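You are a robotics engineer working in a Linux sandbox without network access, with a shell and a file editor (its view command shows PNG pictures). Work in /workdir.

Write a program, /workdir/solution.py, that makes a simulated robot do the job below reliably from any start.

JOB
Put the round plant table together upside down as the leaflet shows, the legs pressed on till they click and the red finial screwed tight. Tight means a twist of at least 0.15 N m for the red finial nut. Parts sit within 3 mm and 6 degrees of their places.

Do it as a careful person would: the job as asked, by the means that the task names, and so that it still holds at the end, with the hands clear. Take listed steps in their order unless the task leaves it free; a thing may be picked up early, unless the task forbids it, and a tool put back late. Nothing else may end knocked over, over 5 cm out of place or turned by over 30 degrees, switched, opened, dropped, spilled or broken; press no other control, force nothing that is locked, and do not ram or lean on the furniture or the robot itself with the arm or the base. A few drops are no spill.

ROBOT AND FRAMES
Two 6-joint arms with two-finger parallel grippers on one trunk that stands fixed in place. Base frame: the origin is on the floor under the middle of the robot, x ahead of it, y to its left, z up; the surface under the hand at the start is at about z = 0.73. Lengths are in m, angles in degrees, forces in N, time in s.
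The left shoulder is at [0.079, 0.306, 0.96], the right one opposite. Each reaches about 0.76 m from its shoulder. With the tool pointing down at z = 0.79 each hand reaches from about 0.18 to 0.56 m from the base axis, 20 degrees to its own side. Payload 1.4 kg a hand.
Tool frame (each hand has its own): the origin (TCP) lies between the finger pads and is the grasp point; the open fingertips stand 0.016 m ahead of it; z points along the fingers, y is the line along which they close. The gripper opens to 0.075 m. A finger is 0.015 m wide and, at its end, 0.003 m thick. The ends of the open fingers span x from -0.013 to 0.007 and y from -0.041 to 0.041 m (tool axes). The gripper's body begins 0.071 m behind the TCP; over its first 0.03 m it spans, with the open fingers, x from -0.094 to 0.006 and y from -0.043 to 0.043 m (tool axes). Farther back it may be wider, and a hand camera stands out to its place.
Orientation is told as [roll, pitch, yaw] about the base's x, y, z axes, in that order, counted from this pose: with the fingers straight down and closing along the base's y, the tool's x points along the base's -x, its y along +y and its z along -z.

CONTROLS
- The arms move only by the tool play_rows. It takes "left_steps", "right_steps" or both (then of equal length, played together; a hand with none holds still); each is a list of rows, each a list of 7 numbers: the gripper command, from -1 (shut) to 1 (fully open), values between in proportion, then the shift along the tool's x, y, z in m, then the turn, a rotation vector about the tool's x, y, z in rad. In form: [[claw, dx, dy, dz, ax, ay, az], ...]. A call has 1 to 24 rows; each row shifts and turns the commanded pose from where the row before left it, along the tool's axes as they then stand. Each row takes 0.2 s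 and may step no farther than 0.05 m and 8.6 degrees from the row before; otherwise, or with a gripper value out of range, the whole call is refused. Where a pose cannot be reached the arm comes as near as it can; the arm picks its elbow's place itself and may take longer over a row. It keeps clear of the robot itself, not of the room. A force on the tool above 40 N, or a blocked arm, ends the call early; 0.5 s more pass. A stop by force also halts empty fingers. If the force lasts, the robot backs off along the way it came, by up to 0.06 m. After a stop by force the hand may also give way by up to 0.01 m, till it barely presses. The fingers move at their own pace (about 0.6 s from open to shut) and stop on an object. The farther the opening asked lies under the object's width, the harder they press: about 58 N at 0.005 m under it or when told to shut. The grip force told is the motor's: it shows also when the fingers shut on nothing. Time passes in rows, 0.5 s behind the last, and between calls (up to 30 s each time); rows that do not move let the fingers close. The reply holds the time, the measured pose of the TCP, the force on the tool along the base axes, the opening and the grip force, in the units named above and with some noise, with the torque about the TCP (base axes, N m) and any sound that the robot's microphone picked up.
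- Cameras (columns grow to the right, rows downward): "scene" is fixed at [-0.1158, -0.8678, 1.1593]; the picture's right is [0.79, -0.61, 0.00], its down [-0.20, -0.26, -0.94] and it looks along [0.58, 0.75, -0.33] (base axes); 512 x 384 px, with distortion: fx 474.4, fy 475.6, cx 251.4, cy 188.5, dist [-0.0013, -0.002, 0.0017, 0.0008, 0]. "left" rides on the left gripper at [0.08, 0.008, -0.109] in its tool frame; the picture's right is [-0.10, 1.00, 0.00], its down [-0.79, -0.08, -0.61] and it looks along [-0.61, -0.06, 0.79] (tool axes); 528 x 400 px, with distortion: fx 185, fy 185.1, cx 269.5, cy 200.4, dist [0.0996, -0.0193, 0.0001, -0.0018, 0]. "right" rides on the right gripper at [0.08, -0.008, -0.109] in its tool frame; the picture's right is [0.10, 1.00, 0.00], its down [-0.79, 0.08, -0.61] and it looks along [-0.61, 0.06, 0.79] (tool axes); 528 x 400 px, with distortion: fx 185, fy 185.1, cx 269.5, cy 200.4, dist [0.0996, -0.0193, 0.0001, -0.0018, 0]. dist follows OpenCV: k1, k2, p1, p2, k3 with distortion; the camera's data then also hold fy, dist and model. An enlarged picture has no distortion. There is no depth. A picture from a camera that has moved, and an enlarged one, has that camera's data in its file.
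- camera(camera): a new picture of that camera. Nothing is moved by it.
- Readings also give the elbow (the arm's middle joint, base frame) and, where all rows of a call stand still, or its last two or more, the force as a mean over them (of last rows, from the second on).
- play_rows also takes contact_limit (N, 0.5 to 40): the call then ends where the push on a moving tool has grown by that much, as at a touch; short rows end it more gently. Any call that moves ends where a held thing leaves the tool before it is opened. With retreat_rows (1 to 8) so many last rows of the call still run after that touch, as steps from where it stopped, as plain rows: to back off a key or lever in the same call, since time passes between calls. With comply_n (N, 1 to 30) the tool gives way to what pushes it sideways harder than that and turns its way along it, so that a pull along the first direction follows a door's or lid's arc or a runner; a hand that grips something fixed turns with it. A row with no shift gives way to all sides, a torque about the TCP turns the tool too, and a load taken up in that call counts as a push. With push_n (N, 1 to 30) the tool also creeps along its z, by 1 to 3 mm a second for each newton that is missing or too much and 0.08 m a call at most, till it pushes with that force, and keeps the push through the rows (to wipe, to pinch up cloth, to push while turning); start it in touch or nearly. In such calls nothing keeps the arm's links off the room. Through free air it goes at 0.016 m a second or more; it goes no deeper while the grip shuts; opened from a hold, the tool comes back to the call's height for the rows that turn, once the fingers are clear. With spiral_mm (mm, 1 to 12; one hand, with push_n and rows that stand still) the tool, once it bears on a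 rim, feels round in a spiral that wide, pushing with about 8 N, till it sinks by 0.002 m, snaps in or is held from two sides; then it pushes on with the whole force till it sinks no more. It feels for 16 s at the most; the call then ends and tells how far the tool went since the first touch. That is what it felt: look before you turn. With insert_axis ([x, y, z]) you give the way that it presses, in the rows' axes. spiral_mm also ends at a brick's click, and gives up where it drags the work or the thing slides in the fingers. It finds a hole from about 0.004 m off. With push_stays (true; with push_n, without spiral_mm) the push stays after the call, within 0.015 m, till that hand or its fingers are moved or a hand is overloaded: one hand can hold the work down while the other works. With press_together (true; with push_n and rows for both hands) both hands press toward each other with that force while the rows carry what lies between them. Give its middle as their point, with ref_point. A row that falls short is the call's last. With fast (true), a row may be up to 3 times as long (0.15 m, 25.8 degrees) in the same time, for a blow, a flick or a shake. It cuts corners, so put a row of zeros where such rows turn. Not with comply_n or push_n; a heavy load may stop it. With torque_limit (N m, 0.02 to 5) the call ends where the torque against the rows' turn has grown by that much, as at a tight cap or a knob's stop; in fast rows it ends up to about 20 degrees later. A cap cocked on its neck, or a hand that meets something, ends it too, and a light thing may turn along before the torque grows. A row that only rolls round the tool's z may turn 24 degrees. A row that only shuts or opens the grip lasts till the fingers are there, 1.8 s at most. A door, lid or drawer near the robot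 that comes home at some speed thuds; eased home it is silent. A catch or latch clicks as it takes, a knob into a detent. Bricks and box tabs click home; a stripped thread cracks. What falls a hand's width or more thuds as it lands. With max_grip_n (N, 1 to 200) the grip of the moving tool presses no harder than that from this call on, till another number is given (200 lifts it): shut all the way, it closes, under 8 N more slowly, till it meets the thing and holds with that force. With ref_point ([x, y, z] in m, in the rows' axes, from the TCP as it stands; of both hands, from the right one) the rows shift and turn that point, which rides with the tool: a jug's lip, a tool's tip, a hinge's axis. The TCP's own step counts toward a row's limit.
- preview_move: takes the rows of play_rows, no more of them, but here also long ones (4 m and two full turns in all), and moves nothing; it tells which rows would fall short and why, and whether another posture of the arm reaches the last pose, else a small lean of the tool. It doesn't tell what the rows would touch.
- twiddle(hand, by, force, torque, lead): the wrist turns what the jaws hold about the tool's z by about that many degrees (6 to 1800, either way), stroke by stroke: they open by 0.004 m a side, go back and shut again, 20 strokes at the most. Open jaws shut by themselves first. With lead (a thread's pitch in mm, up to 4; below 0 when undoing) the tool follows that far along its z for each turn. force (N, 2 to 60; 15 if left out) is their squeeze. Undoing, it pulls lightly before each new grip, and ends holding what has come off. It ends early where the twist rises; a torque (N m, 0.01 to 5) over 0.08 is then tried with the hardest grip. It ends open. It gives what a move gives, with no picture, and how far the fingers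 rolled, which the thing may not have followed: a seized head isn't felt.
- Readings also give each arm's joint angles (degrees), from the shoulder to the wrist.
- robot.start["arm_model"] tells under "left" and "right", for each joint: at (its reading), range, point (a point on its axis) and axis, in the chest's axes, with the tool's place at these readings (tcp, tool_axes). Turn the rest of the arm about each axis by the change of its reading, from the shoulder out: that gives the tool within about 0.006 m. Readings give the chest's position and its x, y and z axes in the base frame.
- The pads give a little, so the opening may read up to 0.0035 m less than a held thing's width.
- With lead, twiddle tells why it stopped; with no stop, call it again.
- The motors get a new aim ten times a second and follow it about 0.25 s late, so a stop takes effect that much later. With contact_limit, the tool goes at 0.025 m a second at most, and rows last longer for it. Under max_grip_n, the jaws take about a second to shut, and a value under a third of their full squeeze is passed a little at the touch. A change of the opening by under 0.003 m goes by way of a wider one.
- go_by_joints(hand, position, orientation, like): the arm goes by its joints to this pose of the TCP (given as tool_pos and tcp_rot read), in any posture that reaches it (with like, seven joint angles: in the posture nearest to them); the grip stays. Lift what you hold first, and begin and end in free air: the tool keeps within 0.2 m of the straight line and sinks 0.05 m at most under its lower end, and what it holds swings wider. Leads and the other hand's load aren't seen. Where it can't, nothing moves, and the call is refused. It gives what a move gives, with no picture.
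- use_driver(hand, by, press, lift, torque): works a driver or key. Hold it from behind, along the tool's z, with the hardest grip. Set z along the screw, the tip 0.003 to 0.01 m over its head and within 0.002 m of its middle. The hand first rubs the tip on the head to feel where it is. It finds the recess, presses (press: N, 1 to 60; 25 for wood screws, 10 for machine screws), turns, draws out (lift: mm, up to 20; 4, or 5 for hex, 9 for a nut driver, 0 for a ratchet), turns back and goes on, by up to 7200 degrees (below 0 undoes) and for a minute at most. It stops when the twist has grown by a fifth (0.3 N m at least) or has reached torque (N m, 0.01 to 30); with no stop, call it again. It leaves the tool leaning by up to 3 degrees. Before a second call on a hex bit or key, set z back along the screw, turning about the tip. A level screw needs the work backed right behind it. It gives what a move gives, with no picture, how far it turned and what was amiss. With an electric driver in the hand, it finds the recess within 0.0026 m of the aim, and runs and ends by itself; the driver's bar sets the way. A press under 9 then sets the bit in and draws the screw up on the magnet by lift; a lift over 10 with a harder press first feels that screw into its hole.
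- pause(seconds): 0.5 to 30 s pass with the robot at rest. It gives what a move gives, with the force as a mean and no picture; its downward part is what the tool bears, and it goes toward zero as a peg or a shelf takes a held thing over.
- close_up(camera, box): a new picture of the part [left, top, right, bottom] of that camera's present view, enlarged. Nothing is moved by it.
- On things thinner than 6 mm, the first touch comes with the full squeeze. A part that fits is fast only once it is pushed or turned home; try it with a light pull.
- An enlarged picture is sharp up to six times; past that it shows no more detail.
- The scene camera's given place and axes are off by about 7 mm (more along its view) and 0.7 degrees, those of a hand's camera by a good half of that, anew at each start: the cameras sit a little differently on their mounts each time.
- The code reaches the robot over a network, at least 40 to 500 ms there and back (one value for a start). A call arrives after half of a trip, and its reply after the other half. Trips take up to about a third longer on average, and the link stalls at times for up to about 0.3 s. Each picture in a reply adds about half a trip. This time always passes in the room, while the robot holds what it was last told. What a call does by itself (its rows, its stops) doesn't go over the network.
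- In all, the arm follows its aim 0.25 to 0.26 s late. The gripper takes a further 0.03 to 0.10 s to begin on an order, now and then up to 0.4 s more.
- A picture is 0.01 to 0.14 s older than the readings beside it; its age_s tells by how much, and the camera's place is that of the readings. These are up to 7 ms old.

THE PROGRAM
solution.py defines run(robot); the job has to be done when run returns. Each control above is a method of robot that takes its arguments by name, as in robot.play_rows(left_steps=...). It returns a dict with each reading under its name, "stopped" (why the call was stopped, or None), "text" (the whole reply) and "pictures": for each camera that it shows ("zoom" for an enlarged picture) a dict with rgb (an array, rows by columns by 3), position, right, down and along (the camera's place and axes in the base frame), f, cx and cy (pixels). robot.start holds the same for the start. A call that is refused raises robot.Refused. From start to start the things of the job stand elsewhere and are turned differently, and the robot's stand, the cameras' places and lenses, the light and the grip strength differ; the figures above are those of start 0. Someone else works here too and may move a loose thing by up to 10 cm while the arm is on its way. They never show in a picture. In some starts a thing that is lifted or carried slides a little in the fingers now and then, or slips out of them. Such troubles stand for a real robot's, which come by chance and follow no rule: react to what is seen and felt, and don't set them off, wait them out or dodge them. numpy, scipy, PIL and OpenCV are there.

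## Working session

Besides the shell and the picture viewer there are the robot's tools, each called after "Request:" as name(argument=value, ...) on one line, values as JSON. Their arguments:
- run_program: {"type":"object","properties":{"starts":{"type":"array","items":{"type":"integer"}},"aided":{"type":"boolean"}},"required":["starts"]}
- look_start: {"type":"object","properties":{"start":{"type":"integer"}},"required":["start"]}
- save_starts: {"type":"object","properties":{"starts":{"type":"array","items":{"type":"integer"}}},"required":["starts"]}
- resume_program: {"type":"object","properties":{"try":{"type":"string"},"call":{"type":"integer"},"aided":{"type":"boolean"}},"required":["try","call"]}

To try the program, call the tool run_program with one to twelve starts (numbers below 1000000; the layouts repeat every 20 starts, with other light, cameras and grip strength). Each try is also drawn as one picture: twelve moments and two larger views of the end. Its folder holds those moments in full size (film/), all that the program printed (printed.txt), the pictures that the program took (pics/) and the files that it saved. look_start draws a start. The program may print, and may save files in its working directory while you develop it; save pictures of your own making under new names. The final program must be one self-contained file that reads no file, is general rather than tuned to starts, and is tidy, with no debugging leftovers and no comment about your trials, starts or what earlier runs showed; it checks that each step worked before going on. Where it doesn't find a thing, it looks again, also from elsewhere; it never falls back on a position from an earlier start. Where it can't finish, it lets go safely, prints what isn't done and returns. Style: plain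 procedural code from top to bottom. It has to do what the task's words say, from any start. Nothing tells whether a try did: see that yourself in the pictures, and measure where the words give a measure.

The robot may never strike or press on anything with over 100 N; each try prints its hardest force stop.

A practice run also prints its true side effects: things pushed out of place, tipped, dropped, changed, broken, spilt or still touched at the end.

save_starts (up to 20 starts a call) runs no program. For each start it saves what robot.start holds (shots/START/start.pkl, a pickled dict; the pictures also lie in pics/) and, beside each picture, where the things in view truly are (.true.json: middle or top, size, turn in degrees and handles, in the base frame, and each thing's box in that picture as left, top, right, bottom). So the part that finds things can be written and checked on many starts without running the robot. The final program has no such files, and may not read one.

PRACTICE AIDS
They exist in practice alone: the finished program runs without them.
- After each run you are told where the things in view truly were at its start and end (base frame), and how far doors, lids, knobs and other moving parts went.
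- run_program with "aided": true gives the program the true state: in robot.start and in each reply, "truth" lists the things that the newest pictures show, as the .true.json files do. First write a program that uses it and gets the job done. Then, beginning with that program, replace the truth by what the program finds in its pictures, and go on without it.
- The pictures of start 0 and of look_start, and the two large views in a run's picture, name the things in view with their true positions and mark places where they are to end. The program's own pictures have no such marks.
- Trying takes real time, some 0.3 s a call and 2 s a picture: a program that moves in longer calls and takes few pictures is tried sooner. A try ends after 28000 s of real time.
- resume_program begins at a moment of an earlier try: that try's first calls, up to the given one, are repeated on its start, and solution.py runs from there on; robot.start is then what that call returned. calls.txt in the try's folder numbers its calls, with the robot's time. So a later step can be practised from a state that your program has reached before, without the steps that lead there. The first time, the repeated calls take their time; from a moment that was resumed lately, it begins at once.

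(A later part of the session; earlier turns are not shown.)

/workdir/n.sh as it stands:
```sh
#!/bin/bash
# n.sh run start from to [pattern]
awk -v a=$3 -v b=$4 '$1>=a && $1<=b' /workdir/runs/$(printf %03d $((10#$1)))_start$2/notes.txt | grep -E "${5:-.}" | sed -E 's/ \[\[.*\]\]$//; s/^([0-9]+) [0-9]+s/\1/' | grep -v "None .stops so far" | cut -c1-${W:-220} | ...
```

```bash
cd /workdir; W=200 H=70 ./n.sh 031 212 356 420; cat src/g_plan.py
```

```text
356 grip [-0.4 -0.1 -0.6|0.36 -1.48 -0.27] 0.925 [1.23] 45.3 23.7
356 grip purchase 96.8 False
356 plan nut 1.56 1
356 SETBACK out of the left arm's reach
356 ===== nut <486.5 366.6 730.2 yaw 0.1 tilt 0.2>
356 plan nut 1.56 1
356 SETBACK out of the left arm's reach
356 ===== nut <486.5 366.6 730.2 yaw 0.1 tilt 0.2>
356 plan nut 1.56 1
356 SETBACK out of the left arm's reach
356 ===== nut <486.5 366.6 730.2 yaw 0.1 tilt 0.2>
356 plan nut 1.56 1
356 SETBACK out of the left arm's reach
356 ===== nut <486.5 366.6 730.2 yaw 0.1 tilt 0.2>
356 plan nut 1.56 1
356 SETBACK out of the left arm's reach
356 ===== nut <486.5 366.6 730.2 yaw 0.1 tilt 0.2>
356 plan nut 1.56 1
356 SETBACK out of the left arm's reach
356 ===== nut <486.5 366.6 730.2 yaw 0.1 tilt 0.2>
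356 plan nut 1.56 1
356 SETBACK out of the left arm's reach
358 locate left [-0.0 -0.1 -0.6|0.03 0.04 -0.05] 0.866 449 0.36
359 grip [0.1 0.0 -0.0|0.04 -0.05 -0.03] 0.906 [1.13] 43.5 23.5
360   home 0 (0.1 -1.2 2.8) 1.64
361   home 1 (-0.7 -1.2 -0.7) 1.02
362   home 2 (0.4 0.4 -0.4) 0.446


# ------------------------------------------------------------------------------------------------ planning the grips

PINCH = np.array([-2, 0, 9]) * MM
PAD = np.array([(x, 0, z) for z in np.arange(14.75, 6, -1.5) for x in np.arange(5.75, 0.85 * z - 19.4, -1.5)]) * MM
STAND_OFF = 0.06
LIFT = 0.04
GRIP_RANGE = 0.69

# Where the pads may take a part: the point (mm), the axis along which they close, the width there (mm) and a cost.
STRETCHER_PINCHES = [((x, 0, z), Y, 24, (x - 28) / 60 + (z - 10) / 15) for x in (28, 48, 68) for z in (10, 12.5)] + [
    ((x, y, 6), Z, 12, 0.5) for x in (35, 68) for y in (-3, 3)]
PINCHES = dict(rail=[((x, 0, z), Y, 13, x / 70 + (z - 18) / 15) for x in (0, 20, 36) for z in (18, 24)]
               + [((x, y, 15), Z, 30, x / 120) for x in (0, 20, 36) for y in (-6, 6)],
               leg=[((0, 0, 128), Y, 24, 0), ((0, 0, 70), Y, 26, 0.5)],
               lower=STRETCHER_PINCHES, upper=STRETCHER_PINCHES,
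               nut=[((0, 0, z), Y, 25, (z - 8.5) ** 2 / 70) for z in (2.5, 5, 7.5, 10.5, 13, 15)],
               foot=[((0, 0, z), Y, 28, (z - 9.8) ** 2 / 70) for z in (2.1, 4.1, 6.3, 8.3, 11.3, 13.3, 15.5, 17.5)])

# A part swings into line as the pads close on it, so the hand may take it askew, and with the very fingertips if there
# is no room or reach for more: the lean and the turn in degrees, and how far the hand stays back in mm.
SKEWS = np.array(list(itertools.product((0, -8, 8, -16, 16), (0, -18, 18, -30, 30, -42, 42), (0, 2, 4, 7, 10))))
SKEW_COSTS = np.array([1 / 12, 1 / 25, 1 / 10])

# Which of its axes may point up when a part is set down between two grips; one that is named again is tried more often.
RESTS = dict(rail=(Z, X, X, Y), leg=(Z, X, X, X), lower=(Z, X, X, X, Y, -Z), upper=(Z, X, X, X, Y, -Z),
             nut=(Z, X, X, X, -Z), foot=(Z, X, X, X, -Z))


def grips_on(kind):
    """All grips on a kind of part: the tool's poses in the part's frame, the widths and the costs."""
    grips = []
    body = [dict(solids=PALM + CAMERA_BOOM, T=np.eye(4))]
    for (point, axis, width, cost), angle in itertools.product(PINCHES[kind], np.arange(0, 360, 7.5) * DEG):
        for closing in (axis,) if kind in ROUND else (axis, -axis):
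            along = turn(angle * axis) @ X
            T = pose(np.array(point) * MM, np.column_stack([np.cross(closing, along), closing, along])) @ pose(-PINCH)
            if distances(body, apply(inverse(T), POINTS[kind]), floor=-1).min() > 6 * MM:
                grips.append((T, width * MM, cost))
    return [np.array(column) for column in zip(*grips)]


def symmetries(kind):
    return np.array([pose(rotation=turn(angle * Z)) for angle in np.arange(0, 360, 15 if kind in ROUND else 180) * DEG])


def skewed(tools, skew):
    """Tool poses, leaned sideways and turned about their pinch points, and drawn back."""
    pinches, lean = spread_out(tools, PINCH[None])[:, 0], skew[0] * DEG
    axes = unit(np.cross(tools[:, :3, 1], Z))
    cross = np.cross(np.eye(3), axes[:, None])
    moved, leans = tools.copy(), np.eye(3) + np.sin(lean) * cross + (1 - np.cos(lean)) * cross @ cross
    moved[:, :3, :3] = turn(skew[1] * DEG * Z) @ leans @ tools[:, :3, :3]
    moved[:, :3, 3] = pinches - moved[:, :3, :3] @ (PINCH + skew[2] * MM * Z)
    return moved


def strain(arm, tools):
    """What speaks against these tool poses: a strong tilt, and joints near their limits (inf beyond them)."""
    costs = np.full(len(tools), np.inf)
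    near = length(tools[:, :2, 3] - arm['base'][:2]) < 0.77
    likely = near & (tools[:, 2, 2] < -0.2) & (np.abs(tools[:, 2, 1]) < 0.55)
    room = room_in_joints(posture_for(arm, tools[likely]))
    cramped = np.where(room > 2 * DEG, np.maximum(1 - room / (16 * DEG), 0) ** 2, np.inf)
    costs[likely] = 0.8 * (1 + tools[likely, 2, 2]) + cramped
    return costs


def purchase(part, tools, widths):
    """For each tool pose, the area in square mm with which the worse of the pads meets the part."""
    areas = []
    for side in (-1, 1):
        pads = spread_out(tools, PAD) + side * (widths[:, None, None] / 2 - 1.5 * MM) * tools[:, None, :3, 1]
        areas.append(1.5 ** 2 * np.sum(distances([part], pads, floor=0) < 0, 1))
    return np.minimum(*areas)


def crowding(arm, tools, opening, gripped, bodies, strict=True):
    """What speaks against these tool poses for being near to things, also on the ways in and up (inf for a touch).

    A grip that is already taken is not judged strictly: the fingers may graze, and their way out may be short.
    """
    costs, points = np.zeros(len(tools)), hand_points(arm, opening)
    way_out, least_room, least_gap = (1, DEG, MM) if strict else (0.4, -0.3 * DEG, -0.7 * MM)
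    for back, up in ((0, 0), (0, 0.006), (0, LIFT), (STAND_OFF, 0), (0, LIFT / 2), (0.015, 0), (0.035, 0)):
        left, back = np.flatnonzero(np.isfinite(costs)), back * way_out
        postures = posture_for(arm, pose(up * Z) @ tools[left] @ pose(-back * Z))
        costs[left] += np.interp(room_in_joints(postures), (least_room, 12 * DEG), (6 * (back + up), 0), np.inf)
        postures, left = postures[np.isfinite(costs[left])], np.flatnonzero(np.isfinite(costs))
        if not len(left):
            return costs
        gaps = clearance(arm, postures, points, bodies + gripped * (back + up == 0))
        lack = np.maximum(1 - gaps / (0.007 + 0.1 * (back + up)), 0)
        costs[left] += np.where(gaps > least_gap, 0.5 * (back + up > 0) * lack ** 2, np.inf)
    waiting = distances(gripped, spread_out(tools[left] @ pose(-STAND_OFF * Z), points), floor=0).min(1)
    wider = distances(bodies, spread_out(tools[left], hand_points(arm, opening + 4 * MM)), floor=0).min(1)
    costs[left] += np.clip(1 - wider / MM, 0, 2) + np.maximum(2 - waiting / 0.011, 0)
    return costs


def free_spots(world, part, count):
    """Poses on the bare felt in which a part may be set down between two grips."""
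    kind, random = part['kind'], world['random']
    ups = (Z,) if kind in ('leg', *TWINS) and part['T'][2, 2] > 0.7 else RESTS[kind]
    poses = np.array([pose((*random.uniform((-0.13, -0.38), (0.13, 0.38)), BOARD_HEIGHT))
                      @ resting_pose(kind, ups[k % len(ups)], random.uniform(0, 2 * np.pi)) for k in range(12 * count)])
    on_felt = np.all(np.abs(spread_out(poses, POINTS[kind])[..., :2]) < (0.135, 0.385), (1, 2))
    poses = world['board']['T'] @ poses[on_felt]
    bodies = without(scenery(world), part, world['board']) + [dict(world['board'], solids=SOLIDS['board'][2:])]
    return list(poses[distances(bodies, spread_out(poses, POINTS[kind]), floor=0).min(1) > 0.015][:count])


def cheapest_route(costs, first, hops):
    """The cheapest chain of (station, grip) pairs that ends at station 0, and its cost.

    costs[station, grip] is the cost of taking or leaving the part there; first[grip] that of getting it into the hand.
    """
    onward, layers = np.where(np.arange(len(costs)) == 0, 0, np.inf), []
    for _ in range(hops):
        leaving = costs + onward[:, None]
        taking = costs + leaving.min(0)
        layers.append((leaving.argmin(0), taking.argmin(1)))
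        onward = np.concatenate([[0], taking.min(1)[1:]])
    totals = first + leaving.min(0)
    grip = totals.argmin()
    route = [(layers.pop()[0][grip], grip)]
    while route[-1][0] and layers:
        stations, grips = layers.pop()
        grip = grips[route[-1][0]]
        route += [(route[-1][0], grip), (stations[grip], grip)]
    return route, totals.min()


def skews_for(kind, greatest_cost):
    cheap = np.abs(SKEWS) @ SKEW_COSTS <= greatest_cost * (kind != 'leg')
    return list(SKEWS[cheap & ((SKEWS[:, 1] == 0) | (kind not in ROUND))])


def rough_costs(world, arm, part, tools, widths, bodies):
    """A quick rating of many tool poses at a part; bodies are given only where it is first taken."""
    tips = np.array([(6.5, 0, 15.5), (-6.2, 0, 15.5), (-92, 0, -52), (104, 0, -119)]) * MM
    above = spread_out(tools, tips)[..., 2].min(1) > ground_under(world, points_of(part))[:, 2].min() + 1.5 * MM
    costs = np.full(len(tools), np.inf)
    costs[above] = strain(arm, tools[above])
    for failed in world['tried']:
        costs += 0.8 * (length(spread_out(tools, tips) - apply(failed, tips)).max(1) < 0.05)
    if bodies:
        left = np.flatnonzero(np.isfinite(costs))
        ends = spread_out(tools[left], tips[:2])
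        aside = (widths[left, None, None] / 2 + 6 * MM) * tools[left, None, :3, 1]
        corners = np.concatenate([ends - aside, ends + aside, spread_out(tools[left], PALM[0]['corners'])], 1)
        costs[left[distances(bodies, corners).min(1) < MM]] = np.inf
        left = np.isfinite(costs)
        costs[left] += np.interp(purchase(part, tools[left], widths[left]), (4, 15, 50), (2.5, 1, 0), np.inf)
    return costs


def plan_moves(world, part, goal, spots, skews):
    """How to get a part from where it is to the goal, if need be by setting it down on some of the spots.

    Returns the cost and the steps; each tells the arm, its tool's pose, the opening and the part's pose.
    """
    kind, arms = part['kind'], list(world['arms'].values())
    grips, widths, prices = grips_on(kind)
    holder = next((arm for arm in arms if arm['held'] is part), None)
    if holder:
        grips[0], widths[0], prices[0] = inverse(holder['grip']), holder['opening'] + 2 * MM, 0
    variants, bodies = symmetries(kind) @ grips[:, None], without(scenery(world), part)
    stations = [(T, SKEWS[0]) for T in [goal] + spots] + [(part['T'], skew) for skew in skews if not holder]
    count = 1 + len(spots)

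    def rate(station, arm, chosen):
        T, skew = stations[station]
        tools = skewed((T @ variants[chosen]).reshape(-1, 4, 4), skew)
        costs = rough_costs(world, arm, dict(part, T=T), tools, widths[chosen].repeat(variants.shape[1]),
                            bodies * int(station >= count))
        costs = 1 + costs * (1 if station else 2) + np.abs(skew) @ SKEW_COSTS
        return tools, costs.reshape(-1, variants.shape[1]) + prices[chosen, None]

    costs = np.array([np.concatenate([rate(station, arm, slice(None))[1].min(1) for arm in arms])
                      for station in range(len(stations))], np.float32)
    if holder and part.get('ill held'):
        costs[0, ::len(grips)] = np.inf
    unchecked, steps = np.ones(costs.shape, np.float32), {}
    for attempt in range(1500):
        guessed = costs + unchecked * (0.05 + 0.005 * attempt)
        if holder:
            first = np.where(np.arange(costs.shape[1]) == len(grips) * (holder is arms[1]), 0, np.inf)
        else:
            first = guessed[count:].min(0)
        route, total = cheapest_route(guessed[:count], first, 4 if spots else 1)
        if not holder:
            route.insert(0, (count + guessed[count:, route[0][1]].argmin(), route[0][1]))
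        doubtful = [pair for pair in (route[0], route[-1], *route) if unchecked[pair]]
        if np.isinf(total):
            break
        if not doubtful:
            note('plan', kind, total, attempt, [(steps[p]['arm']['name'], int(np.arccos(-steps[p]['tool'][2, 2]) / DEG), *map(int, stations[p[0]][1][:3 * (p[0] > count)]), float(costs[p])) for p in route])  # DEV
            return total, [steps[pair] for pair in route]
        station, column = doubtful[0]
        arm, grip = arms[column // len(grips)], column % len(grips)
        (T, skew), (tools, (found,)) = stations[station], rate(station, arm, [grip])
        usable, plain = np.isfinite(found), found.copy()
        for spare, price in ((12, 0), (7, 0.6)):
            opening = widths[grip] + (spare + np.abs(skew) @ (0.3, 0.7, 0)) * MM
            found[usable] = plain[usable] + price + crowding(arm, tools[usable], opening, [dict(part, T=T)], bodies,
                                                             strict=not holder or grip > 0)
            if np.isfinite(found.min()):
                break
        costs[station, column], unchecked[station, column] = found.min(), 0
        steps[station, column] = dict(arm=arm, tool=tools[found.argmin()], opening=opening, width=widths[grip], T=T,
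                                      grip=shifted(inverse(variants[grip, found.argmin()]), skew[2] * MM * Z),
                                      skew=length(skew[:2]) * DEG)
    return np.inf, []


def next_step(world, part, goal):
    """The next thing to do with a part on its way to the goal, if any: where to take it or, once held, to leave it."""
    best = (np.inf, [])
    for count, skew_cost, bearable in ((0, 1.7, 3), (120, 2.5, 7), (300, 5, 0)):
        spots = part.get('via', []) + free_spots(world, part, count) if count else []
        plan = plan_moves(world, part, goal, spots, skews_for(part['kind'], skew_cost))
        best = plan if plan[0] < best[0] else best
        if best[0] < len(best[1]) + bearable:
            break
    part['via'] = [step['T'] for step in best[1][1:-1]]
    return best[1][0] if best[1] else None


def places_for(kind):
    """The poses, in the frame of the table's top, in which the parts of a kind are put on; the nut is only started."""
    if kind == 'rail':
        return [pose(rotation=turn(k * 90 * DEG * Z)) @ pose((0.06, 0, 0.016), turn(90 * DEG * Z)) for k in range(4)]
    if kind in ('leg', 'foot'):
        return [pose(np.array([*at, 16 if kind == 'leg' else 163]) * MM) for at in CORNERS]
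    return [pose(0.169 * Z)] if kind == 'nut' else [pose(0.151 * Z, turn(yaw * DEG * Z)) for yaw in (45, 135)]


def way_to_arm(world, part):
    """The level way from a part to the base of the nearer arm."""
    return min(((arm['base'] - middle_of(part)) * [1, 1, 0] for arm in world['arms'].values()), key=length)


def next_place(world, part):
    """The free place for a part that lies farthest from the arm nearest to it, so that nothing gets walled in."""
    taken, mouths = [other['place'] for other in world['parts'] if 'place' in other], MOUTHS[part['kind']]
    free = [T for T in places_for(part['kind'])
            if all(length(apply(T, mouths[0]) - apply(place, mouths)).min() > 0.005 for place in taken)]
    base = middle_of(part) + way_to_arm(world, part)
    return max(free, key=lambda T: length((world['top']['T'] @ T)[:3, 3] - base))
```

```bash
cd /workdir; cat src/d_arm.py
```

```text
# ----------------------------------------------------------------------------------------------- the arms' model

JOINT_AXES = (2, 1, 1, 1, 2, 0)
LINKS = np.array([(0, 0, 0), (0.02, 0, 0), (0, 0, 0.264), (0.245, 0, 0.06), (0.074, 0, 0), (0, 0, 0)])
TOOL = pose((0.1661, 0, -0.0438), turn(90 * DEG * Y))
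LOWEST = np.array([-110, -60, -62, -85, -80, -114]) * DEG
HIGHEST = np.array([110, 114, 78, 85, 80, 114]) * DEG
LEVERS = np.array([0.45, 0.45, 0.4, 0.25, 0.18, 0.1])
FRICTION = np.array([0.2, 0.8, 0.55, 0.5, 0.6, 0.35]) * DEG
JERKS = np.array([0.04, 0.12, 0.15, 0.12, 0.1, 0.08]) * DEG
STIFFNESS = np.array([80.0, 80.0, 80.0, 10.0, 10.0, 10.0])
FULL_OPENING = 0.075
IDLE_OPENING = 0.02

# An arm's errors, six numbers each: joint offsets, sag per N m, backlash, the base's pose, the tool's pose, and a
# rest that holds only near the present posture.
ERROR_GUESS = np.array([[0] * 6, [0, 0.08, 0.18, 0.45, 0.4, 0], [-0.15, -0.05, -0.04, -0.04, -0.08, -0.05],
                        [0] * 6, [0] * 6, [0] * 6]) * DEG
ERROR_SPREAD = np.array([[1.6 * DEG] * 6, np.array([0.01, 0.07, 0.13, 0.25, 0.3, 0.3]) * DEG, [0.05 * DEG] * 6,
                         [8 * MM] * 3 + [DEG] * 3, [3 * MM] * 3 + [0.5 * DEG] * 3, [0.7 * MM] * 3 + [0.15 * DEG] * 3])


def joint_frames(arm, angles):
    """The frames behind each joint, and the tool's, for any number of postures."""
    frames = [np.broadcast_to(pose(arm['base']), angles.shape[:-1] + (4, 4))]
    for joint, axis in enumerate(JOINT_AXES):
        step = np.tile(pose(LINKS[joint]), angles.shape[:-1] + (1, 1))
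        a, b = (axis + 1) % 3, (axis + 2) % 3
        step[..., a, a] = step[..., b, b] = np.cos(angles[..., joint])
        step[..., b, a] = np.sin(angles[..., joint])
        step[..., a, b] = -step[..., b, a]
        frames.append(frames[-1] @ step)
    return frames[1:] + [frames[-1] @ TOOL]


def jacobian(frames, point):
    """How a point on the tool shifts and turns with each joint."""
    axes = np.stack([frame[..., :3, axis] for frame, axis in zip(frames, JOINT_AXES)], -2)
    origins = np.stack([frame[..., :3, 3] for frame in frames[:6]], -2)
    return np.concatenate([np.cross(axes, point[..., None, :] - origins), axes], -1).swapaxes(-1, -2)


def joint_errors(arm, angles):
    frames = joint_frames(arm, angles)
    weights = [(1, LINKS[2] / 2, 13.0), (2, LINKS[3] / 2, 9.0), (3, LINKS[4] * 0.7, 4.5), (4, 0.06 * X, 10.0)]
    torque = sum(-weight * jacobian(frames, (frames[link] @ [*at, 1])[..., :3])[..., 2, :] * (np.arange(6) <= link)
                 for link, at, weight in weights)
    return arm['errors'][0] + arm['errors'][1] * torque + arm['errors'][2] * arm['lash']


def mountings(arm):
    """The true poses of an arm's base and tool, each counted from where the readings have it."""
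    pivot = pose(arm['base'] + [0.3, 0, -0.15])
    return nudged(pivot, arm['errors'][3]) @ inverse(pivot), nudged(np.eye(4), arm['errors'][4] + arm['errors'][5])


def hand_pose(arm, angles=None):
    """Where the hand truly is at these joint readings."""
    angles = arm['angles'] if angles is None else angles
    base, tool = mountings(arm)
    return base @ joint_frames(arm, angles + joint_errors(arm, angles))[-1] @ tool


def posture_for(arm, T):
    """The joint readings that truly bring the hand to T (one pose or many); NaN where it is too far."""
    base, tool = mountings(arm)
    wrist = inverse(base) @ T @ inverse(TOOL @ tool)
    x, y, z = np.moveaxis(wrist[..., :3, 3] - arm['base'], -1, 0)
    heading = np.arctan2(y, x)
    cos, sin = np.cos(heading)[..., None], np.sin(heading)[..., None]
    ahead, aside = cos * wrist[..., 0, :3] + sin * wrist[..., 1, :3], cos * wrist[..., 1, :3] - sin * wrist[..., 0, :3]
    pitch = np.arctan2(-wrist[..., 2, 0], ahead[..., 0])
    out, up = np.hypot(x, y) - LINKS[1, 0] - LINKS[4, 0] * np.cos(pitch), z + LINKS[4, 0] * np.sin(pitch)
    upper, fore, span = LINKS[2, 2], length(LINKS[3]), np.hypot(out, up)
    cosine = (upper ** 2 + span ** 2 - fore ** 2) / (2 * upper * span)
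    shoulder = np.pi / 2 - np.arctan2(up, out) - np.arccos(np.where(np.abs(cosine) < 1, cosine, np.nan))
    slope = np.arctan2(LINKS[3, 2], LINKS[3, 0]) - np.arctan2(up - upper * np.cos(shoulder),
                                                              out - upper * np.sin(shoulder))
    angles = np.stack([heading, shoulder, slope - shoulder, pitch - slope, np.arcsin(np.clip(aside[..., 0], -1, 1)),
                       np.arctan2(-aside[..., 2], aside[..., 1])], -1)
    return angles - joint_errors(arm, angles - arm['errors'][0])


def room_in_joints(angles):
    """How far postures are from the nearest joint limit; below zero beyond it."""
    return np.nan_to_num(np.minimum(angles - LOWEST, HIGHEST - angles), nan=-1.0).min(-1)


def error_rates(arm):
    """How the hand's true pose changes with each of the arm's errors."""
    here, steps = hand_pose(arm), np.eye(36).reshape(36, 6, 6) * 0.002
    return np.column_stack([twist_between(here, hand_pose(dict(arm, errors=arm['errors'] + step))) / 0.002
                            for step in steps])


def learn_errors(arm, rates, T, won):
    """Takes it into the arm's calibration that a picture, with the information won, put the hand at T."""
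    before = rates @ arm['doubt'] @ rates.T
    gain = arm['doubt'] @ rates.T @ np.linalg.inv(before)
    for _ in range(2):
        arm['errors'] = arm['errors'] + (gain @ twist_between(hand_pose(arm), T)).reshape(6, 6)
    doubt = arm['doubt'] - gain @ (before - np.linalg.inv(np.linalg.inv(before) + won)) @ gain.T
    arm['doubt'] = (doubt + doubt.T) / 2


def fade_rest(arm, kept):
    """Forgets a share of that part of the calibration which holds only for one posture."""
    arm['errors'][5] *= kept
    arm['doubt'][30:] *= kept
    arm['doubt'][:, 30:] *= kept
    arm['doubt'][30:, 30:] += (1 - kept ** 2) * np.diag(ERROR_SPREAD[5] ** 2)


def read_arm(arm, reply):
    """Takes over an arm's readings; its joint angles are refined by the tool's pose, which is told more finely."""
    name = arm['name']
    roll, pitch, yaw = np.array(reply[name + '_tcp_rot']) * DEG
    arm['read'] = pose(reply[name + '_tool_pos'], turn(yaw * Z) @ turn(pitch * Y) @ turn(roll * X) @ turn(np.pi * Y))
    angles = (np.delete(reply[name + '_joint angles'], 2) - [0, 0, 90, 0, 90, 0]) * arm['signs'] * DEG
    frames = joint_frames(arm, angles)
    scale = np.repeat([12.0, 1.0], 3)
    rates = jacobian(frames, frames[-1][:3, 3]) * scale[:, None]
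    angles += np.linalg.solve(rates.T @ rates + np.eye(6), rates.T @ (scale * twist_between(frames[-1], arm['read'])))
    moved = angles - arm.get('angles', angles)
    arm['lash'] = np.clip(arm['lash'] + moved / (0.15 * DEG), -1, 1)
    fade_rest(arm, np.exp(-length(moved) / 0.4))
    arm.update(angles=angles, moved=moved, opening=reply[name + '_opening'], squeeze=reply[name + '_grip_force'],
               force=np.array(reply[name + '_wrist_force']), torque=np.array(reply[name + '_ft_torque']))


def make_arm(start, name):
    side = 1 if name == 'left' else -1
    base = np.array([*start['arm_model'][name]['point'][0][:2], 0]) + start['chest position']
    arm = dict(name=name, side=side, base=base, signs=np.array([-side, 1, 1, 1, side, -side]), lash=np.zeros(6),
               errors=ERROR_GUESS.copy(), doubt=np.diag(ERROR_SPREAD.ravel() ** 2), claw=1.0, held=None,
               leads=np.array([-FRICTION, FRICTION]))
    read_arm(arm, start)
    arm.update(aim=arm['angles'], mount=inverse(arm['read']) @ make_view(start['pictures'][name])['T'])
    learn_errors(arm, error_rates(arm), arm['read'], spread(5 * MM, 5 * DEG))
    return arm


# ------------------------------------------------------------------------------------------- keeping clear of things

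def other_arm(world, arm):
    return world['arms'][HANDS[arm['name'] == 'left']]


LIMBS = [lathe('hand', [(36, -30), (36, 295)]), hull('hand', [(x, y, z + x / 4) for x in (-35, 280) for y in (-36, 36)
                                                              for z in (-36, 50)]),
         box('hand', (0, 105), (-36, 36), (-32, 95))]


def arm_bodies(arm, angles=None):
    """An arm as an obstacle, with its hand, its camera and what it holds."""
    angles = arm['angles'] if angles is None else angles
    T, frames = hand_pose(arm, angles), joint_frames(arm, angles)
    bodies = hand_bodies(T, arm['opening']) + [dict(solids=CAMERA_BOOM, T=T @ pose(arm['side'] * 8 * MM * Y))]
    bodies += [dict(solids=[limb], T=frame) for limb, frame in zip(LIMBS, frames[1:4])]
    return bodies + ([dict(arm['held'], T=T @ arm['grip'])] if arm['held'] else [])


def resting_parts(world):
    return [part for part in world['parts'] if not any(arm['held'] is part for arm in world['arms'].values())]


def without(bodies, *left_out):
    return [body for body in bodies if not any(body is other for other in left_out)]


def scenery(world):
    return [world['board'], world['top']] + world['fixtures'] + resting_parts(world)


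def obstacles(world, arm):
    return scenery(world) + world['unknown'] + [dict(body, berth=0.02) for body in arm_bodies(other_arm(world, arm))]


def distances(bodies, points, floor=BENCH_Z):
    """The distance of each point from the bench and from the bodies less their berth, up to 0.07 m."""
    flat = points.reshape(-1, 3)
    least = np.minimum(flat[:, 2] - floor, 0.07)
    for body in bodies:
        middles = np.array([solid['middle'] for solid in body['solids']])
        reach = max(length(solid['middle'] - middles.mean(0)) + solid['reach'] for solid in body['solids'])
        near = np.flatnonzero(length(flat - apply(body['T'], middles.mean(0))) < reach + 0.07)
        local = apply(inverse(body['T']), flat[near])
        for solid in body['solids'] if len(near) else []:
            close = np.abs(local[:, 2] - solid['middle'][2]) < solid['reach'] + 0.03
            found = solid_distance(solid, local[close]) - body.get('berth', 0)
            least[near[close]] = np.minimum(least[near[close]], found)
    return least.reshape(points.shape[:-1])


def hand_points(arm, opening):
    fingers = [FINGER_POINTS[side] + side * opening / 2 * Y for side in (-1, 1)]
    return np.vstack(fingers + [PALM_POINTS, BOOM_POINTS + arm['side'] * 8 * MM * Y])


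def carried_points(arm, opening=None):
    """The hand with what it holds, in the tool's frame; empty fingers both as they are and at an opening to come."""
    if arm['held']:
        return np.vstack([hand_points(arm, arm['opening']), apply(arm['grip'], POINTS[arm['held']['kind']])])
    return np.unique(np.vstack([hand_points(arm, arm['opening']), hand_points(arm, opening or arm['opening'])]), axis=0)


def spread_out(poses, points):
    return points @ poses[:, :3, :3].swapaxes(1, 2) + poses[:, None, :3, 3]


def clearance(arm, postures, points, bodies):
    """For each posture, how far the tool's points, the wrist and the forearm stay from the bodies."""
    frames = joint_frames(arm, postures)
    bones = np.concatenate([spread_out(frames[2], np.linspace(0.3, 1, 5)[:, None] * LINKS[3]),
                            spread_out(frames[3], np.array([(0.074, 0, 0.06), (0.04, 0, 0.04)]))], 1)
    found = distances(bodies, np.concatenate([bones, spread_out(hand_pose(arm, postures), points)], 1))
    # The robot keeps off its own stand by its readings, so these have to be clear of it as well.
    as_read = distances([dict(solids=STAND, T=np.eye(4), berth=7 * MM)], spread_out(frames[-1], points), floor=0)
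    return np.minimum(found[:, :bones.shape[1]].min(1) - 0.038, np.minimum(found.min(1), as_read.min(1)))


def between(start, goal, step):
    count = max(2, int(length((goal - start) * LEVERS) / step) + 2)
    return start + np.linspace(0, 1, count)[:, None] * (goal - start)


def find_path(world, arm, goal, opening):
    """Postures that lead to the goal well clear of everything: the shortest way through ever wider samples."""
    start, points, bodies = arm['angles'], carried_points(arm, opening), obstacles(world, arm)
    ends = np.array([start, goal])
    at_ends = clearance(arm, ends, points, bodies)

    def free(postures, margin):
        away = length((postures[:, None] - ends) * LEVERS)
        needed = np.minimum(margin, (at_ends - 1.5 * MM + 0.1 * away).min(1))
        return clearance(arm, postures, points, bodies) >= needed

    random = np.random.default_rng(0)
    for count, scatter, margin in ((0, 0, 0.018), (40, 0.04, 0.018), (60, 0.09, 0.016), (100, 0.16, 0.010)):
        samples = start + random.uniform(-0.2, 1.2, (count, 1)).clip(0, 1) * (goal - start)
        detours = random.normal(size=(count, 6)) * [0.6, 1, 1, 0.5, 0.3, 0.3] - [0, 0.8, 0.5, 0, 0, 0]
        nodes = np.vstack([ends, (samples + detours * scatter / LEVERS).clip(LOWEST, HIGHEST)])
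        nodes = nodes[free(nodes, margin)]
        costs, cleared = length((nodes[:, None] - nodes) * LEVERS) + 0.02, set()
        for _ in range(count + 1):
            total, previous = dijkstra(costs, indices=1, return_predecessors=True)
            if np.isinf(total[0]):
                break
            way = [0]
            while way[-1] != 1:
                way.append(previous[way[-1]])
            for a, b in zip(way, way[1:]):
                if (a, b) not in cleared and not free(between(nodes[a], nodes[b], 0.015), margin).all():
                    costs[a, b] = costs[b, a] = np.inf
                    break
                cleared.add((a, b))
            else:
                return list(nodes[way[1:]])
    raise Setback('no clear way for the %s arm' % arm['name'])


# ------------------------------------------------------------------------------------------------ moving the arms

def take_reply(world, reply):
    for arm in world['arms'].values():
        read_arm(arm, reply)
        if arm['held'] and 'snap' in reply['text']:
            arm['held']['clicked'] = True
    return reply


def reset_aims(world):
    """Makes the arms' commanded poses known, at the start and after any stop, by ordering them to where they stand."""
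    robot = world['robot']
    for arm in world['arms'].values():
        R = arm['read'][:3, :3] @ turn(np.pi * Y)
        angles = np.array([np.arctan2(R[2, 1], R[2, 2]), -np.arcsin(R[2, 0]), np.arctan2(R[1, 0], R[0, 0])]) / DEG
        like = np.insert(arm['angles'] * arm['signs'] / DEG + [0, 0, 90, 0, 90, 0], 2, 0)
        arm['aim'] = arm['angles']
        with suppress(robot.Refused):
            take_reply(world, robot.go_by_joints(hand=arm['name'], position=arm['read'][:3, 3].tolist(),
                                                 orientation=angles.tolist(), like=like.tolist()))


def play(world, arm, aims, opening=None, pace=0.04, **options):
    """Leads the motors' aim through these postures, at up to pace metres a row."""
    if opening is not None:
        arm['claw'] = float(np.clip(2 * opening / FULL_OPENING - 1, -1, 1))
    steps = []
    for start, goal in zip([arm['aim'], *aims], aims):
        fine = joint_frames(arm, start + np.linspace(0, 1, 9)[:, None] * (goal - start))[-1]
        twists = np.array([twist_between(a, b) for a, b in zip(fine, fine[1:])])
        count = 1 + int(8 * max(length(twists[:, :3]).max(), length(twists[:, 3:]).max() * 0.31) / pace)
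        steps += [start + (goal - start) * (k + 1) / count for k in range(count)]
    for first in range(0, len(steps), 24):
        batch = steps[first:first + 24]
        poses = joint_frames(arm, np.array([arm['aim'], *batch]))[-1]
        rows = [[arm['claw'], *twist_between(np.eye(4), step).tolist()] for step in inverse(poses[:-1]) @ poses[1:]]
        reply = take_reply(world, world['robot'].play_rows(**{arm['name'] + '_steps': rows}, **options))
        arm['aim'] = batch[-1]
        stopped = reply['stopped'] or 'out of reach' * ('out of reach' in reply['text'])
        if stopped:
            reset_aims(world)
        if arm['held'] and arm['opening'] < 4 * MM:
            lost, arm['held'] = arm['held'], None
            forget(world, lost)
            raise Setback('the %s slipped out of the fingers' % lost['kind'])
        if stopped:
            raise Stop('the %s arm was %s' % (arm['name'], stopped))


def led_aims(arm, postures):
    """Aims for going through these postures: they lead each joint by what its friction holds back."""
    aims, lead = [], 0.7 * (arm['aim'] - arm['angles']).clip(*arm['leads']) + 0.3 * arm['leads'].mean(0)
    for start, goal in zip([arm['angles'], *postures], postures):
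        lead = np.select([goal < start - 0.02 * DEG, goal > start + 0.02 * DEG], arm['leads'], lead)
        aims.append(goal + lead)
    return np.array(aims)


def follow(world, arm, postures, opening=None, pace=0.04):
    """Moves through these postures in free air, and learns by how much the aim has to lead each joint either way."""
    play(world, arm, led_aims(arm, postures), opening, pace)
    lead = (arm['aim'] - arm['angles']).clip(-2 * FRICTION, 2 * FRICTION)
    for row, way in enumerate((-1, 1)):
        trailed = (way * arm['moved'] > 0.1 * DEG) & (way * lead > 0)
        stuck = way * (lead - arm['leads'][row]) > -0.01 * DEG
        arm['leads'][row] += 0.5 * (trailed | stuck) * (lead - arm['leads'][row])


def travel(world, arm, goal, opening=None):
    follow(world, arm, find_path(world, arm, goal, opening) + [goal], opening)


def reaching(arm, T):
    posture = posture_for(arm, T)
    if room_in_joints(posture) < -0.5 * DEG:
        raise Setback('out of the %s arm\'s reach' % arm['name'])
    return posture


def glide(world, arm, T, opening=None, pace=0.015):
    """Moves the hand along a straight line."""
    start = hand_pose(arm)
    twist = twist_between(start, T)
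    shares = [*np.linspace(0, 1, 2 + int(length(twist[:3]) / 0.02))[1:], 1]
    follow(world, arm, [reaching(arm, nudged(start, share * twist)) for share in shares], opening, pace)


def home_in(world, arm, T, points, tolerance_mm, steps, way=-Z):
    """Inches the hand towards T till these points of the tool are within the tolerance (across a way down, in height).

    A joint never moves without a little jerk, so each step moves only the joints that are worth it.
    """
    across, height = np.array(tolerance_mm) * MM
    scale = np.diag([1 / across, 1 / across, 1 / height]) @ (np.eye(3) + np.outer(way + Z, Z))

    def miss(angles):
        hand = hand_pose(arm, angles)
        off = (apply(T, points) - apply(hand, points)) @ scale.T / np.sqrt(len(points))
        return np.concatenate([off.ravel(), twist_between(hand, T)[3:] * 0.02 / across])

    for step in range(steps + 1):
        now = miss(arm['angles'])
        note('  home', step, apply(hand_pose(arm), points[0]) - apply(T, points[0]), length(now), (arm['angles'] - posture_for(arm, T))[None] / DEG)  # DEV
        if length(now) < 1 or step == steps:
            return length(now)
        rates = np.column_stack([now - miss(arm['angles'] + 0.001 * joint) for joint in np.eye(6)]) / 0.001
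        moves = [np.linalg.pinv(rates * used) @ now * used for used in itertools.product((0, 1), repeat=6) if any(used)]
        misses = [np.sum((now - rates @ move) ** 2) + np.sum((rates * JERKS * (move != 0)) ** 2) for move in moves]
        follow(world, arm, [arm['angles'] + moves[np.argmin(misses)]])


def bear(world, arm, postures, forces, point, pace=0.02, **options):
    """Moves through the postures while a point of the tool bears on what it touches with these forces.

    The joints are springs, so a force is had by leading the aim beyond the posture.
    """
    frames = joint_frames(arm, np.array(postures))
    rates = jacobian(frames, spread_out(frames[-1], point[None])[:, 0])[:, :3]
    torques = np.einsum('ni,nij->nj', np.broadcast_to(forces, (len(postures), 3)), rates)
    play(world, arm, led_aims(arm, postures) + torques / STIFFNESS, pace=pace, **options)


def set_fingers(world, arm, opening):
    play(world, arm, [arm['aim']], opening)


def ease(world, arm, opening=None):
    """Takes the load off the joints, and then opens the fingers if that is asked."""
    play(world, arm, [arm['angles'] + arm['leads'].mean(0)], pace=0.02)
    if opening:
        set_fingers(world, arm, opening)
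```

```bash
cd /workdir; cat t60.py; cat dev.py; ls runs | tail -12; ls runs/031_start212 | head -5; ls runs/031_start212/*world* runs/031_start212/*/*world* 2>/dev/null | tail -5; grep -n "plan nut" runs/031_start212/*.txt | head -3 | cut -c1-300
```

```text
from dev import *
f=folder('030:200');st,log=pickle.load(open(f+'/log.pkl','rb'))
for c in (307,310,313,314,315,318,319,322,335):
    r=log[c-1][2]
    if 'truth' in r: print(c,log[c-1][0],[(t['centre'],t.get('tilt')) for t in things(r) if KIND.get(t['name'])=='nut'])
w=load_world(f+'/world_294.pkl');k=[k for k in kept(f) if k['call']==307][0];arm=w['arms']['left'];read_arm(arm,log[305][2])
nut=[p for p in w['parts'] if p['kind']=='nut'][0];arm.update(held=nut,grip=inverse(k['hand'])@k['best']['T'])
print(fmt(arm['grip']),fmt(inverse(arm['grip'])),fmt(apply(inverse(arm['grip']),PINCH)))
goal=w['top']['T']@places_for('nut')[0];tools=goal@symmetries('nut')@inverse(arm['grip'])
c=rough_costs(w,arm,dict(nut,T=goal),tools,np.full(24,0.025),[]);print(c)
print(crowding(arm,tools[np.isfinite(c)],0.037,[dict(nut,T=goal)],without(scenery(w),nut),False))
print(clearance(arm,posture_for(arm,tools[np.isfinite(c)]),hand_points(arm,0.037),scenery(w))*1000)
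print(room_in_joints(posture_for(arm,tools[np.isfinite(c)]))/DEG,room_in_joints(posture_for(arm,pose(LIFT*Z)@tools[np.isfinite(c)]))/DEG)
import glob,pickle,time,sys,json
import os
if os.path.exists("/workdir/v/m.png"): os.remove("/workdir/v/m.png")
exec(compile(''.join(open(f).read() for f in sorted(glob.glob('/workdir/src/[a-y]_*.py'))),'/workdir/build.py','exec'))
open('/workdir/build.py','w').write(''.join(open(f).read() for f in sorted(glob.glob('/workdir/src/[a-y]_*.py'))))
np.set_printoptions(precision=2,suppress=True,linewidth=200)
KIND={'walnut apron rail':'rail','walnut bun foot':'foot','stretcher with the stud':'lower','stretcher with the middle hole':'upper','turned table leg':'leg','red finial nut':'nut','round plant table top':'top'}
def things(r):
    t=r['truth']; return t['things'] if isinstance(t,dict) else t
def true_board(tr):
    t=([t for t in tr if t['name'].endswith('table top')]+[dict(centre=[.405,-.09],yaw=-90)])[0]
    return pose([*t['centre'][:2],0.73],turn(Z*(t['yaw']+90)*DEG))
def tw(t): return np.r_[t[:3]/MM,t[3:]/DEG]
def overlay(view,bodies,others=[],sc=2,sp=3,gain=1):
    im=cv2.resize(np.clip(view['rgb'][:,:,::-1]*gain,0,255).astype(np.uint8),None,fx=sc,fy=sc,interpolation=cv2.INTER_CUBIC)
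    e=visible_edges(view,bodies,others,sp)
    for p,o in zip(e['pixels'],e['outline']):
        p=np.round((p+0.5)*sc-0.5).astype(int); im[p[1],p[0]]=(0,255,0) if o else (255,0,255)
    return im
def save(ims,n=3,name='v/m.png'):
    H=max(i.shape[0] for i in ims); W=max(i.shape[1] for i in ims)
    o=[cv2.copyMakeBorder(i,0,H-i.shape[0],0,W-i.shape[1],0) for i in ims]
    while len(o)%n: o.append(o[0]*0)
    cv2.imwrite('/workdir/'+name,np.vstack([np.hstack(o[i:i+n]) for i in range(0,len(o),n)]))
def tool(r,h):
    a=np.array(r[h+'_tcp_rot'])*DEG
    return pose(r[h+'_tool_pos'],turn(a[2]*Z)@turn(a[1]*Y)@turn(a[0]*X)@np.diag([-1.,1,-1]))
import types
def truths(s):
    out=[]
    for c in ('scene','left','right'):
        for t in json.load(open(f'/workdir/shots/{s}/pics/000_{c}.true.json'))['things']:
            if t['name'] in KIND and not any(o['centre']==t['centre'] for o in out): out.append(t)
    return out
def start_world(s):
    st=pickle.load(open(f'/workdir/shots/{s}/start.pkl','rb'))
    w=make_world(types.SimpleNamespace(start=st));get_bearings(w);return w
HALF=dict(rail=15,foot=9.8,nut=9,leg=78,lower=9.5,upper=6)
def true_bodies(tr,w=None):
    D=np.eye(4) if w is None else w['board']['T']@inverse(true_board(tr));out=[]
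    for t in tr:
        k=KIND.get(t['name'],'top')
        if k=='top': continue
        tilt=t.get('tilt',0);R=turn(t['yaw']*DEG*Z)@turn((tilt if tilt>80 else 0)*DEG*X)
        out.append(dict(make_body(k,D@pose(t["centre"],R)@pose(-HALF[k]*MM*Z)),tilt=tilt))
    return out
def mapim(w,v):
    m=material_maps(w,v);im=np.zeros(v['rgb'].shape)
    for n,c in dict(walnut=(0,255,0),red=(0,0,255),cherry=(255,0,255),beech=(255,200,100)).items(): im+=((m[n]+1)/2*(m[n]!=0))[...,None]*c
    im[m['red']==0]=60
    return im.clip(0,255).astype(np.uint8)
def load_world(f):
    w=pickle.load(open(f,'rb'))
    for v in w['views']: v['rgb']=np.float32(v['rgb'])
    return w
def compare(w,s):
    P=true_bodies(truths(s%20),w);out=[];used=[]
    for p in P:
        c=[q for q in w['parts'] if q['kind']==p['kind']]
        q=min(c,key=lambda q:length(middle_of(q)-middle_of(p)),default=None)
        e=99 if q is None else length(middle_of(q)-middle_of(p))/MM
        if e>15: out.append('MISS %s(%d,%d)'%(p['kind'],*middle_of(p)[:2]*1000));continue
        used.append(q);tl=np.arccos(q['T'][2,2])/DEG
        if e>3 or abs(tl-p['tilt'])>8: out.append('%s(%d,%d) e%.0f T%d/%d'%(p['kind'],*middle_of(p)[:2]*1000,e,tl,p['tilt']))
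    return '; '.join(out+['FALSE %s%s'%(q['kind'],fmt(q['T'])) for q in without(w['parts'],*used)])
def replay(folder,both=True):
    st,log=pickle.load(open(folder+'/log.pkl','rb'));arms={n:make_arm(st,n) for n in HANDS};out=[]
    nom={n:dict(a,errors=np.zeros((6,6))) for n,a in arms.items()};cmd={n:a['read'] for n,a in arms.items()}
    for i,(n,k,r,t) in enumerate(log,1):
        if isinstance(r,str): continue
        h=k.get('hand') or ('left' if 'left_steps' in k else 'right' if 'right_steps' in k else k.get('camera'))
        if h not in arms: continue
        a=arms[h];aims=[]
        if n=='go_by_joints': cmd[h]=joint_frames(a,a['angles'])[-1]
        for row in k.get(h+'_steps',[]):
            cmd[h]=cmd[h]@nudged(np.eye(4),np.array(row[1:]));aims.append(posture_for(nom[h],cmd[h]))
        before=a['angles']
        if h+'_tcp_rot' not in r: continue
        read_arm(a,r)
        if r['stopped']: cmd.update({o:tool(r,o) for o in HANDS if both or o==h})
        out.append(dict(i=i,name=n,hand=h,aims=aims,aim=posture_for(nom[h],cmd[h]),angles=a['angles'],before=before,clock=r['clock']))
    return out
def kept(folder):
    K=pickle.load(open(folder+'/kept.pkl','rb'))
    for k in K: k['view']['rgb']=np.float32(cv2.imdecode(k['view']['rgb'],1))
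    return K
def show_kept(k,sc=1,gain=1.3):
    v=k['view'];B=[k['best']] if 'best' in k else []
    if k['tag']!='examine': B+=[b for b in k['scenery'] if b.get('kind')=='top' or 'place' in b]
    im=overlay(v,B,v['hands'],sc=sc,sp=5,gain=gain);cv2.putText(im,'%s %d'%(k['tag'],k['call']),(5,15),0,0.5,(255,255,255));return im
def folder(a):
    r,s=a.split(':')[:2];return '/workdir/runs/%03d_start%s'%(int(r),s)
030_start208
030_start209
031_start210
031_start211
031_start212
031_start213
031_start214
031_start215
031_start216
031_start217
031_start218
031_start219
calls.txt
film
film.png
kept.pkl
log.pkl
runs/031_start212/world_314.pkl
runs/031_start212/world_341.pkl
runs/031_start212/world_356.pkl
runs/031_start212/world_64.pkl
runs/031_start212/world_93.pkl
runs/031_start212/notes.txt:442:341 482s plan nut 2.68 2 [[left 37 1.22] [left 37 1.46]]
runs/031_start212/notes.txt:456:356 507s plan nut 1.56 1 [[left 36 1.56]]
runs/031_start212/notes.txt:459:356 507s plan nut 1.56 1 [[left 36 1.56]]
```

```bash
cd /workdir; cat n.sh; cat rs.sh; cat src/y_dev.py; cat main.py
```

```text
#!/bin/bash
# n.sh run start from to [pattern]
awk -v a=$3 -v b=$4 '$1>=a && $1<=b' /workdir/runs/$(printf %03d $((10#$1)))_start$2/notes.txt | grep -E "${5:-.}" | sed -E 's/ \[\[.*\]\]$//; s/^([0-9]+) [0-9]+s/\1/' | grep -v "None .stops so far" | cut -c1-${W:-220} | head -${H:-45}
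#!/bin/bash
# rs.sh folder call [number of steps to do]
echo $1 $2 > /workdir/resume.txt
sed "s/^    assemble(world)/    n = len(still_to_do(world)) - ${3:-99}; full = still_to_do; globals()['still_to_do'] = lambda w: full(w)[:len(full(w)) - n] if n > 0 else full(w)\n    assemble(world)/" m11.py > /tmp/m.py; ./mk.sh /tmp/m.py


# DEVBLOCK
import pickle, time, traceback
NOTES = []
CLOCK = [0.0, 0]
ECHO = [False]
def fmt(a):
    if isinstance(a, np.ndarray):
        if a.shape == (6,): return '[%.1f %.1f %.1f|%.2f %.2f %.2f]' % (*(a[:3] / MM), *(a[3:] / DEG))
        if a.shape == (3,): return '(%.1f %.1f %.1f)' % tuple(a / MM)
        if a.shape == (4, 4): return '<%.1f %.1f %.1f yaw %.1f tilt %.1f>' % (*(a[:3, 3] / MM), np.arctan2(a[1, 0], a[0, 0]) / DEG, np.arccos(np.clip(a[2, 2], -1, 1)) / DEG)
        return np.array2string(a, precision=3, suppress_small=True)
    if isinstance(a, (float, np.floating)): return '%.3g' % a
    if isinstance(a, (list, tuple)): return '[' + ' '.join(fmt(b) for b in a) + ']'
    return str(a)
def note(*a):
    line = '%d %.0fs ' % (CLOCK[1], CLOCK[0]) + ' '.join(fmt(b) for b in a)
    NOTES.append(line)
    if ECHO[0]: print(line)
class Recorder:
    def __init__(self, robot):
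        self.robot, self.start, self.Refused, self.log = robot, robot.start, robot.Refused, []
    def __getattr__(self, name):
        def call(**k):
            t = time.time()
            try:
                r = getattr(self.robot, name)(**k)
            except self.Refused as e:
                self.log.append((name, k, str(e), 0)); note('REFUSED', name, e); raise
            self.log.append((name, k, dict(r, pictures={c: {k: v for k, v in p.items() if k != 'rgb'} for c, p in r['pictures'].items()}), time.time() - t))
            CLOCK[0] = r.get('clock', CLOCK[0]); CLOCK[1] = len(self.log)
            extra = [l for l in r['text'].split('\n') if not l.startswith(('clock', 'left_', 'right_', 'chest', 'stops so', 'taken', 'left joints', 'right joints')) and 'times; it has' not in l]
            if extra or r['stopped']: note('TEXT', name, r['stopped'], extra)
            return r
        return call
def dev_run(job, robot):
    rec = Recorder(robot); t = time.time(); c = time.process_time()
    try:
        job(rec)
    except Exception:
        print(traceback.format_exc()[-900:])
    print('calls', len(rec.log), 'pics', sum(n in ('camera', 'close_up') for n, *_ in rec.log), 'real %.0f cpu %.0f' % (time.time() - t, time.process_time() - c), 'MB', __import__('resource').getrusage(0).ru_maxrss // 1024)
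    open('notes.txt', 'w').write('\n'.join(NOTES) + '\n')
    pickle.dump(KEPT, open('kept.pkl', 'wb'))
    slim = lambda r: r if isinstance(r, str) else dict(r, pictures={c: {k: v for k, v in p.items() if k != 'rgb'} for c, p in r['pictures'].items()})
    pickle.dump((rec.start, [(n, k, slim(r), t) for n, k, r, t in rec.log]), open('log.pkl', 'wb'))
KEPT = []
def keep(world, tag, view, **more):
    v = dict(view, rgb=cv2.imencode('.png', view['rgb'].astype(np.uint8))[1]); v.pop('maps', None)
    KEPT.append(dict(tag=tag, call=CLOCK[1], view=v, scenery=[dict(b) for b in scenery(world)], gains=dict(world['gains']), **more))
def checkpoint(world):
    pickle.dump(dict(world, robot=None, lenses={k: dict(v, rgb=None) for k, v in world['lenses'].items()}, views=[]), open('world_%d.pkl' % CLOCK[1], 'wb'))
def restore(robot, path):
    world = pickle.load(open(path, 'rb')); world['robot'] = robot
    return world


def job(robot):
    world = make_world(robot)
    try:
        get_bearings(world)
    except Setback as setback:
        print('Nothing is done:', setback)
        return
    reset_aims(world)
    search(world, KIT)
    assemble(world)
    left = still_to_do(world) + ([] if clear_hands(world) else ['clearing the hands'])
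    print('Not done: ' + ', '.join(left) if left else 'The table is put together.')

def run(robot):
    dev_run(job, robot)
```

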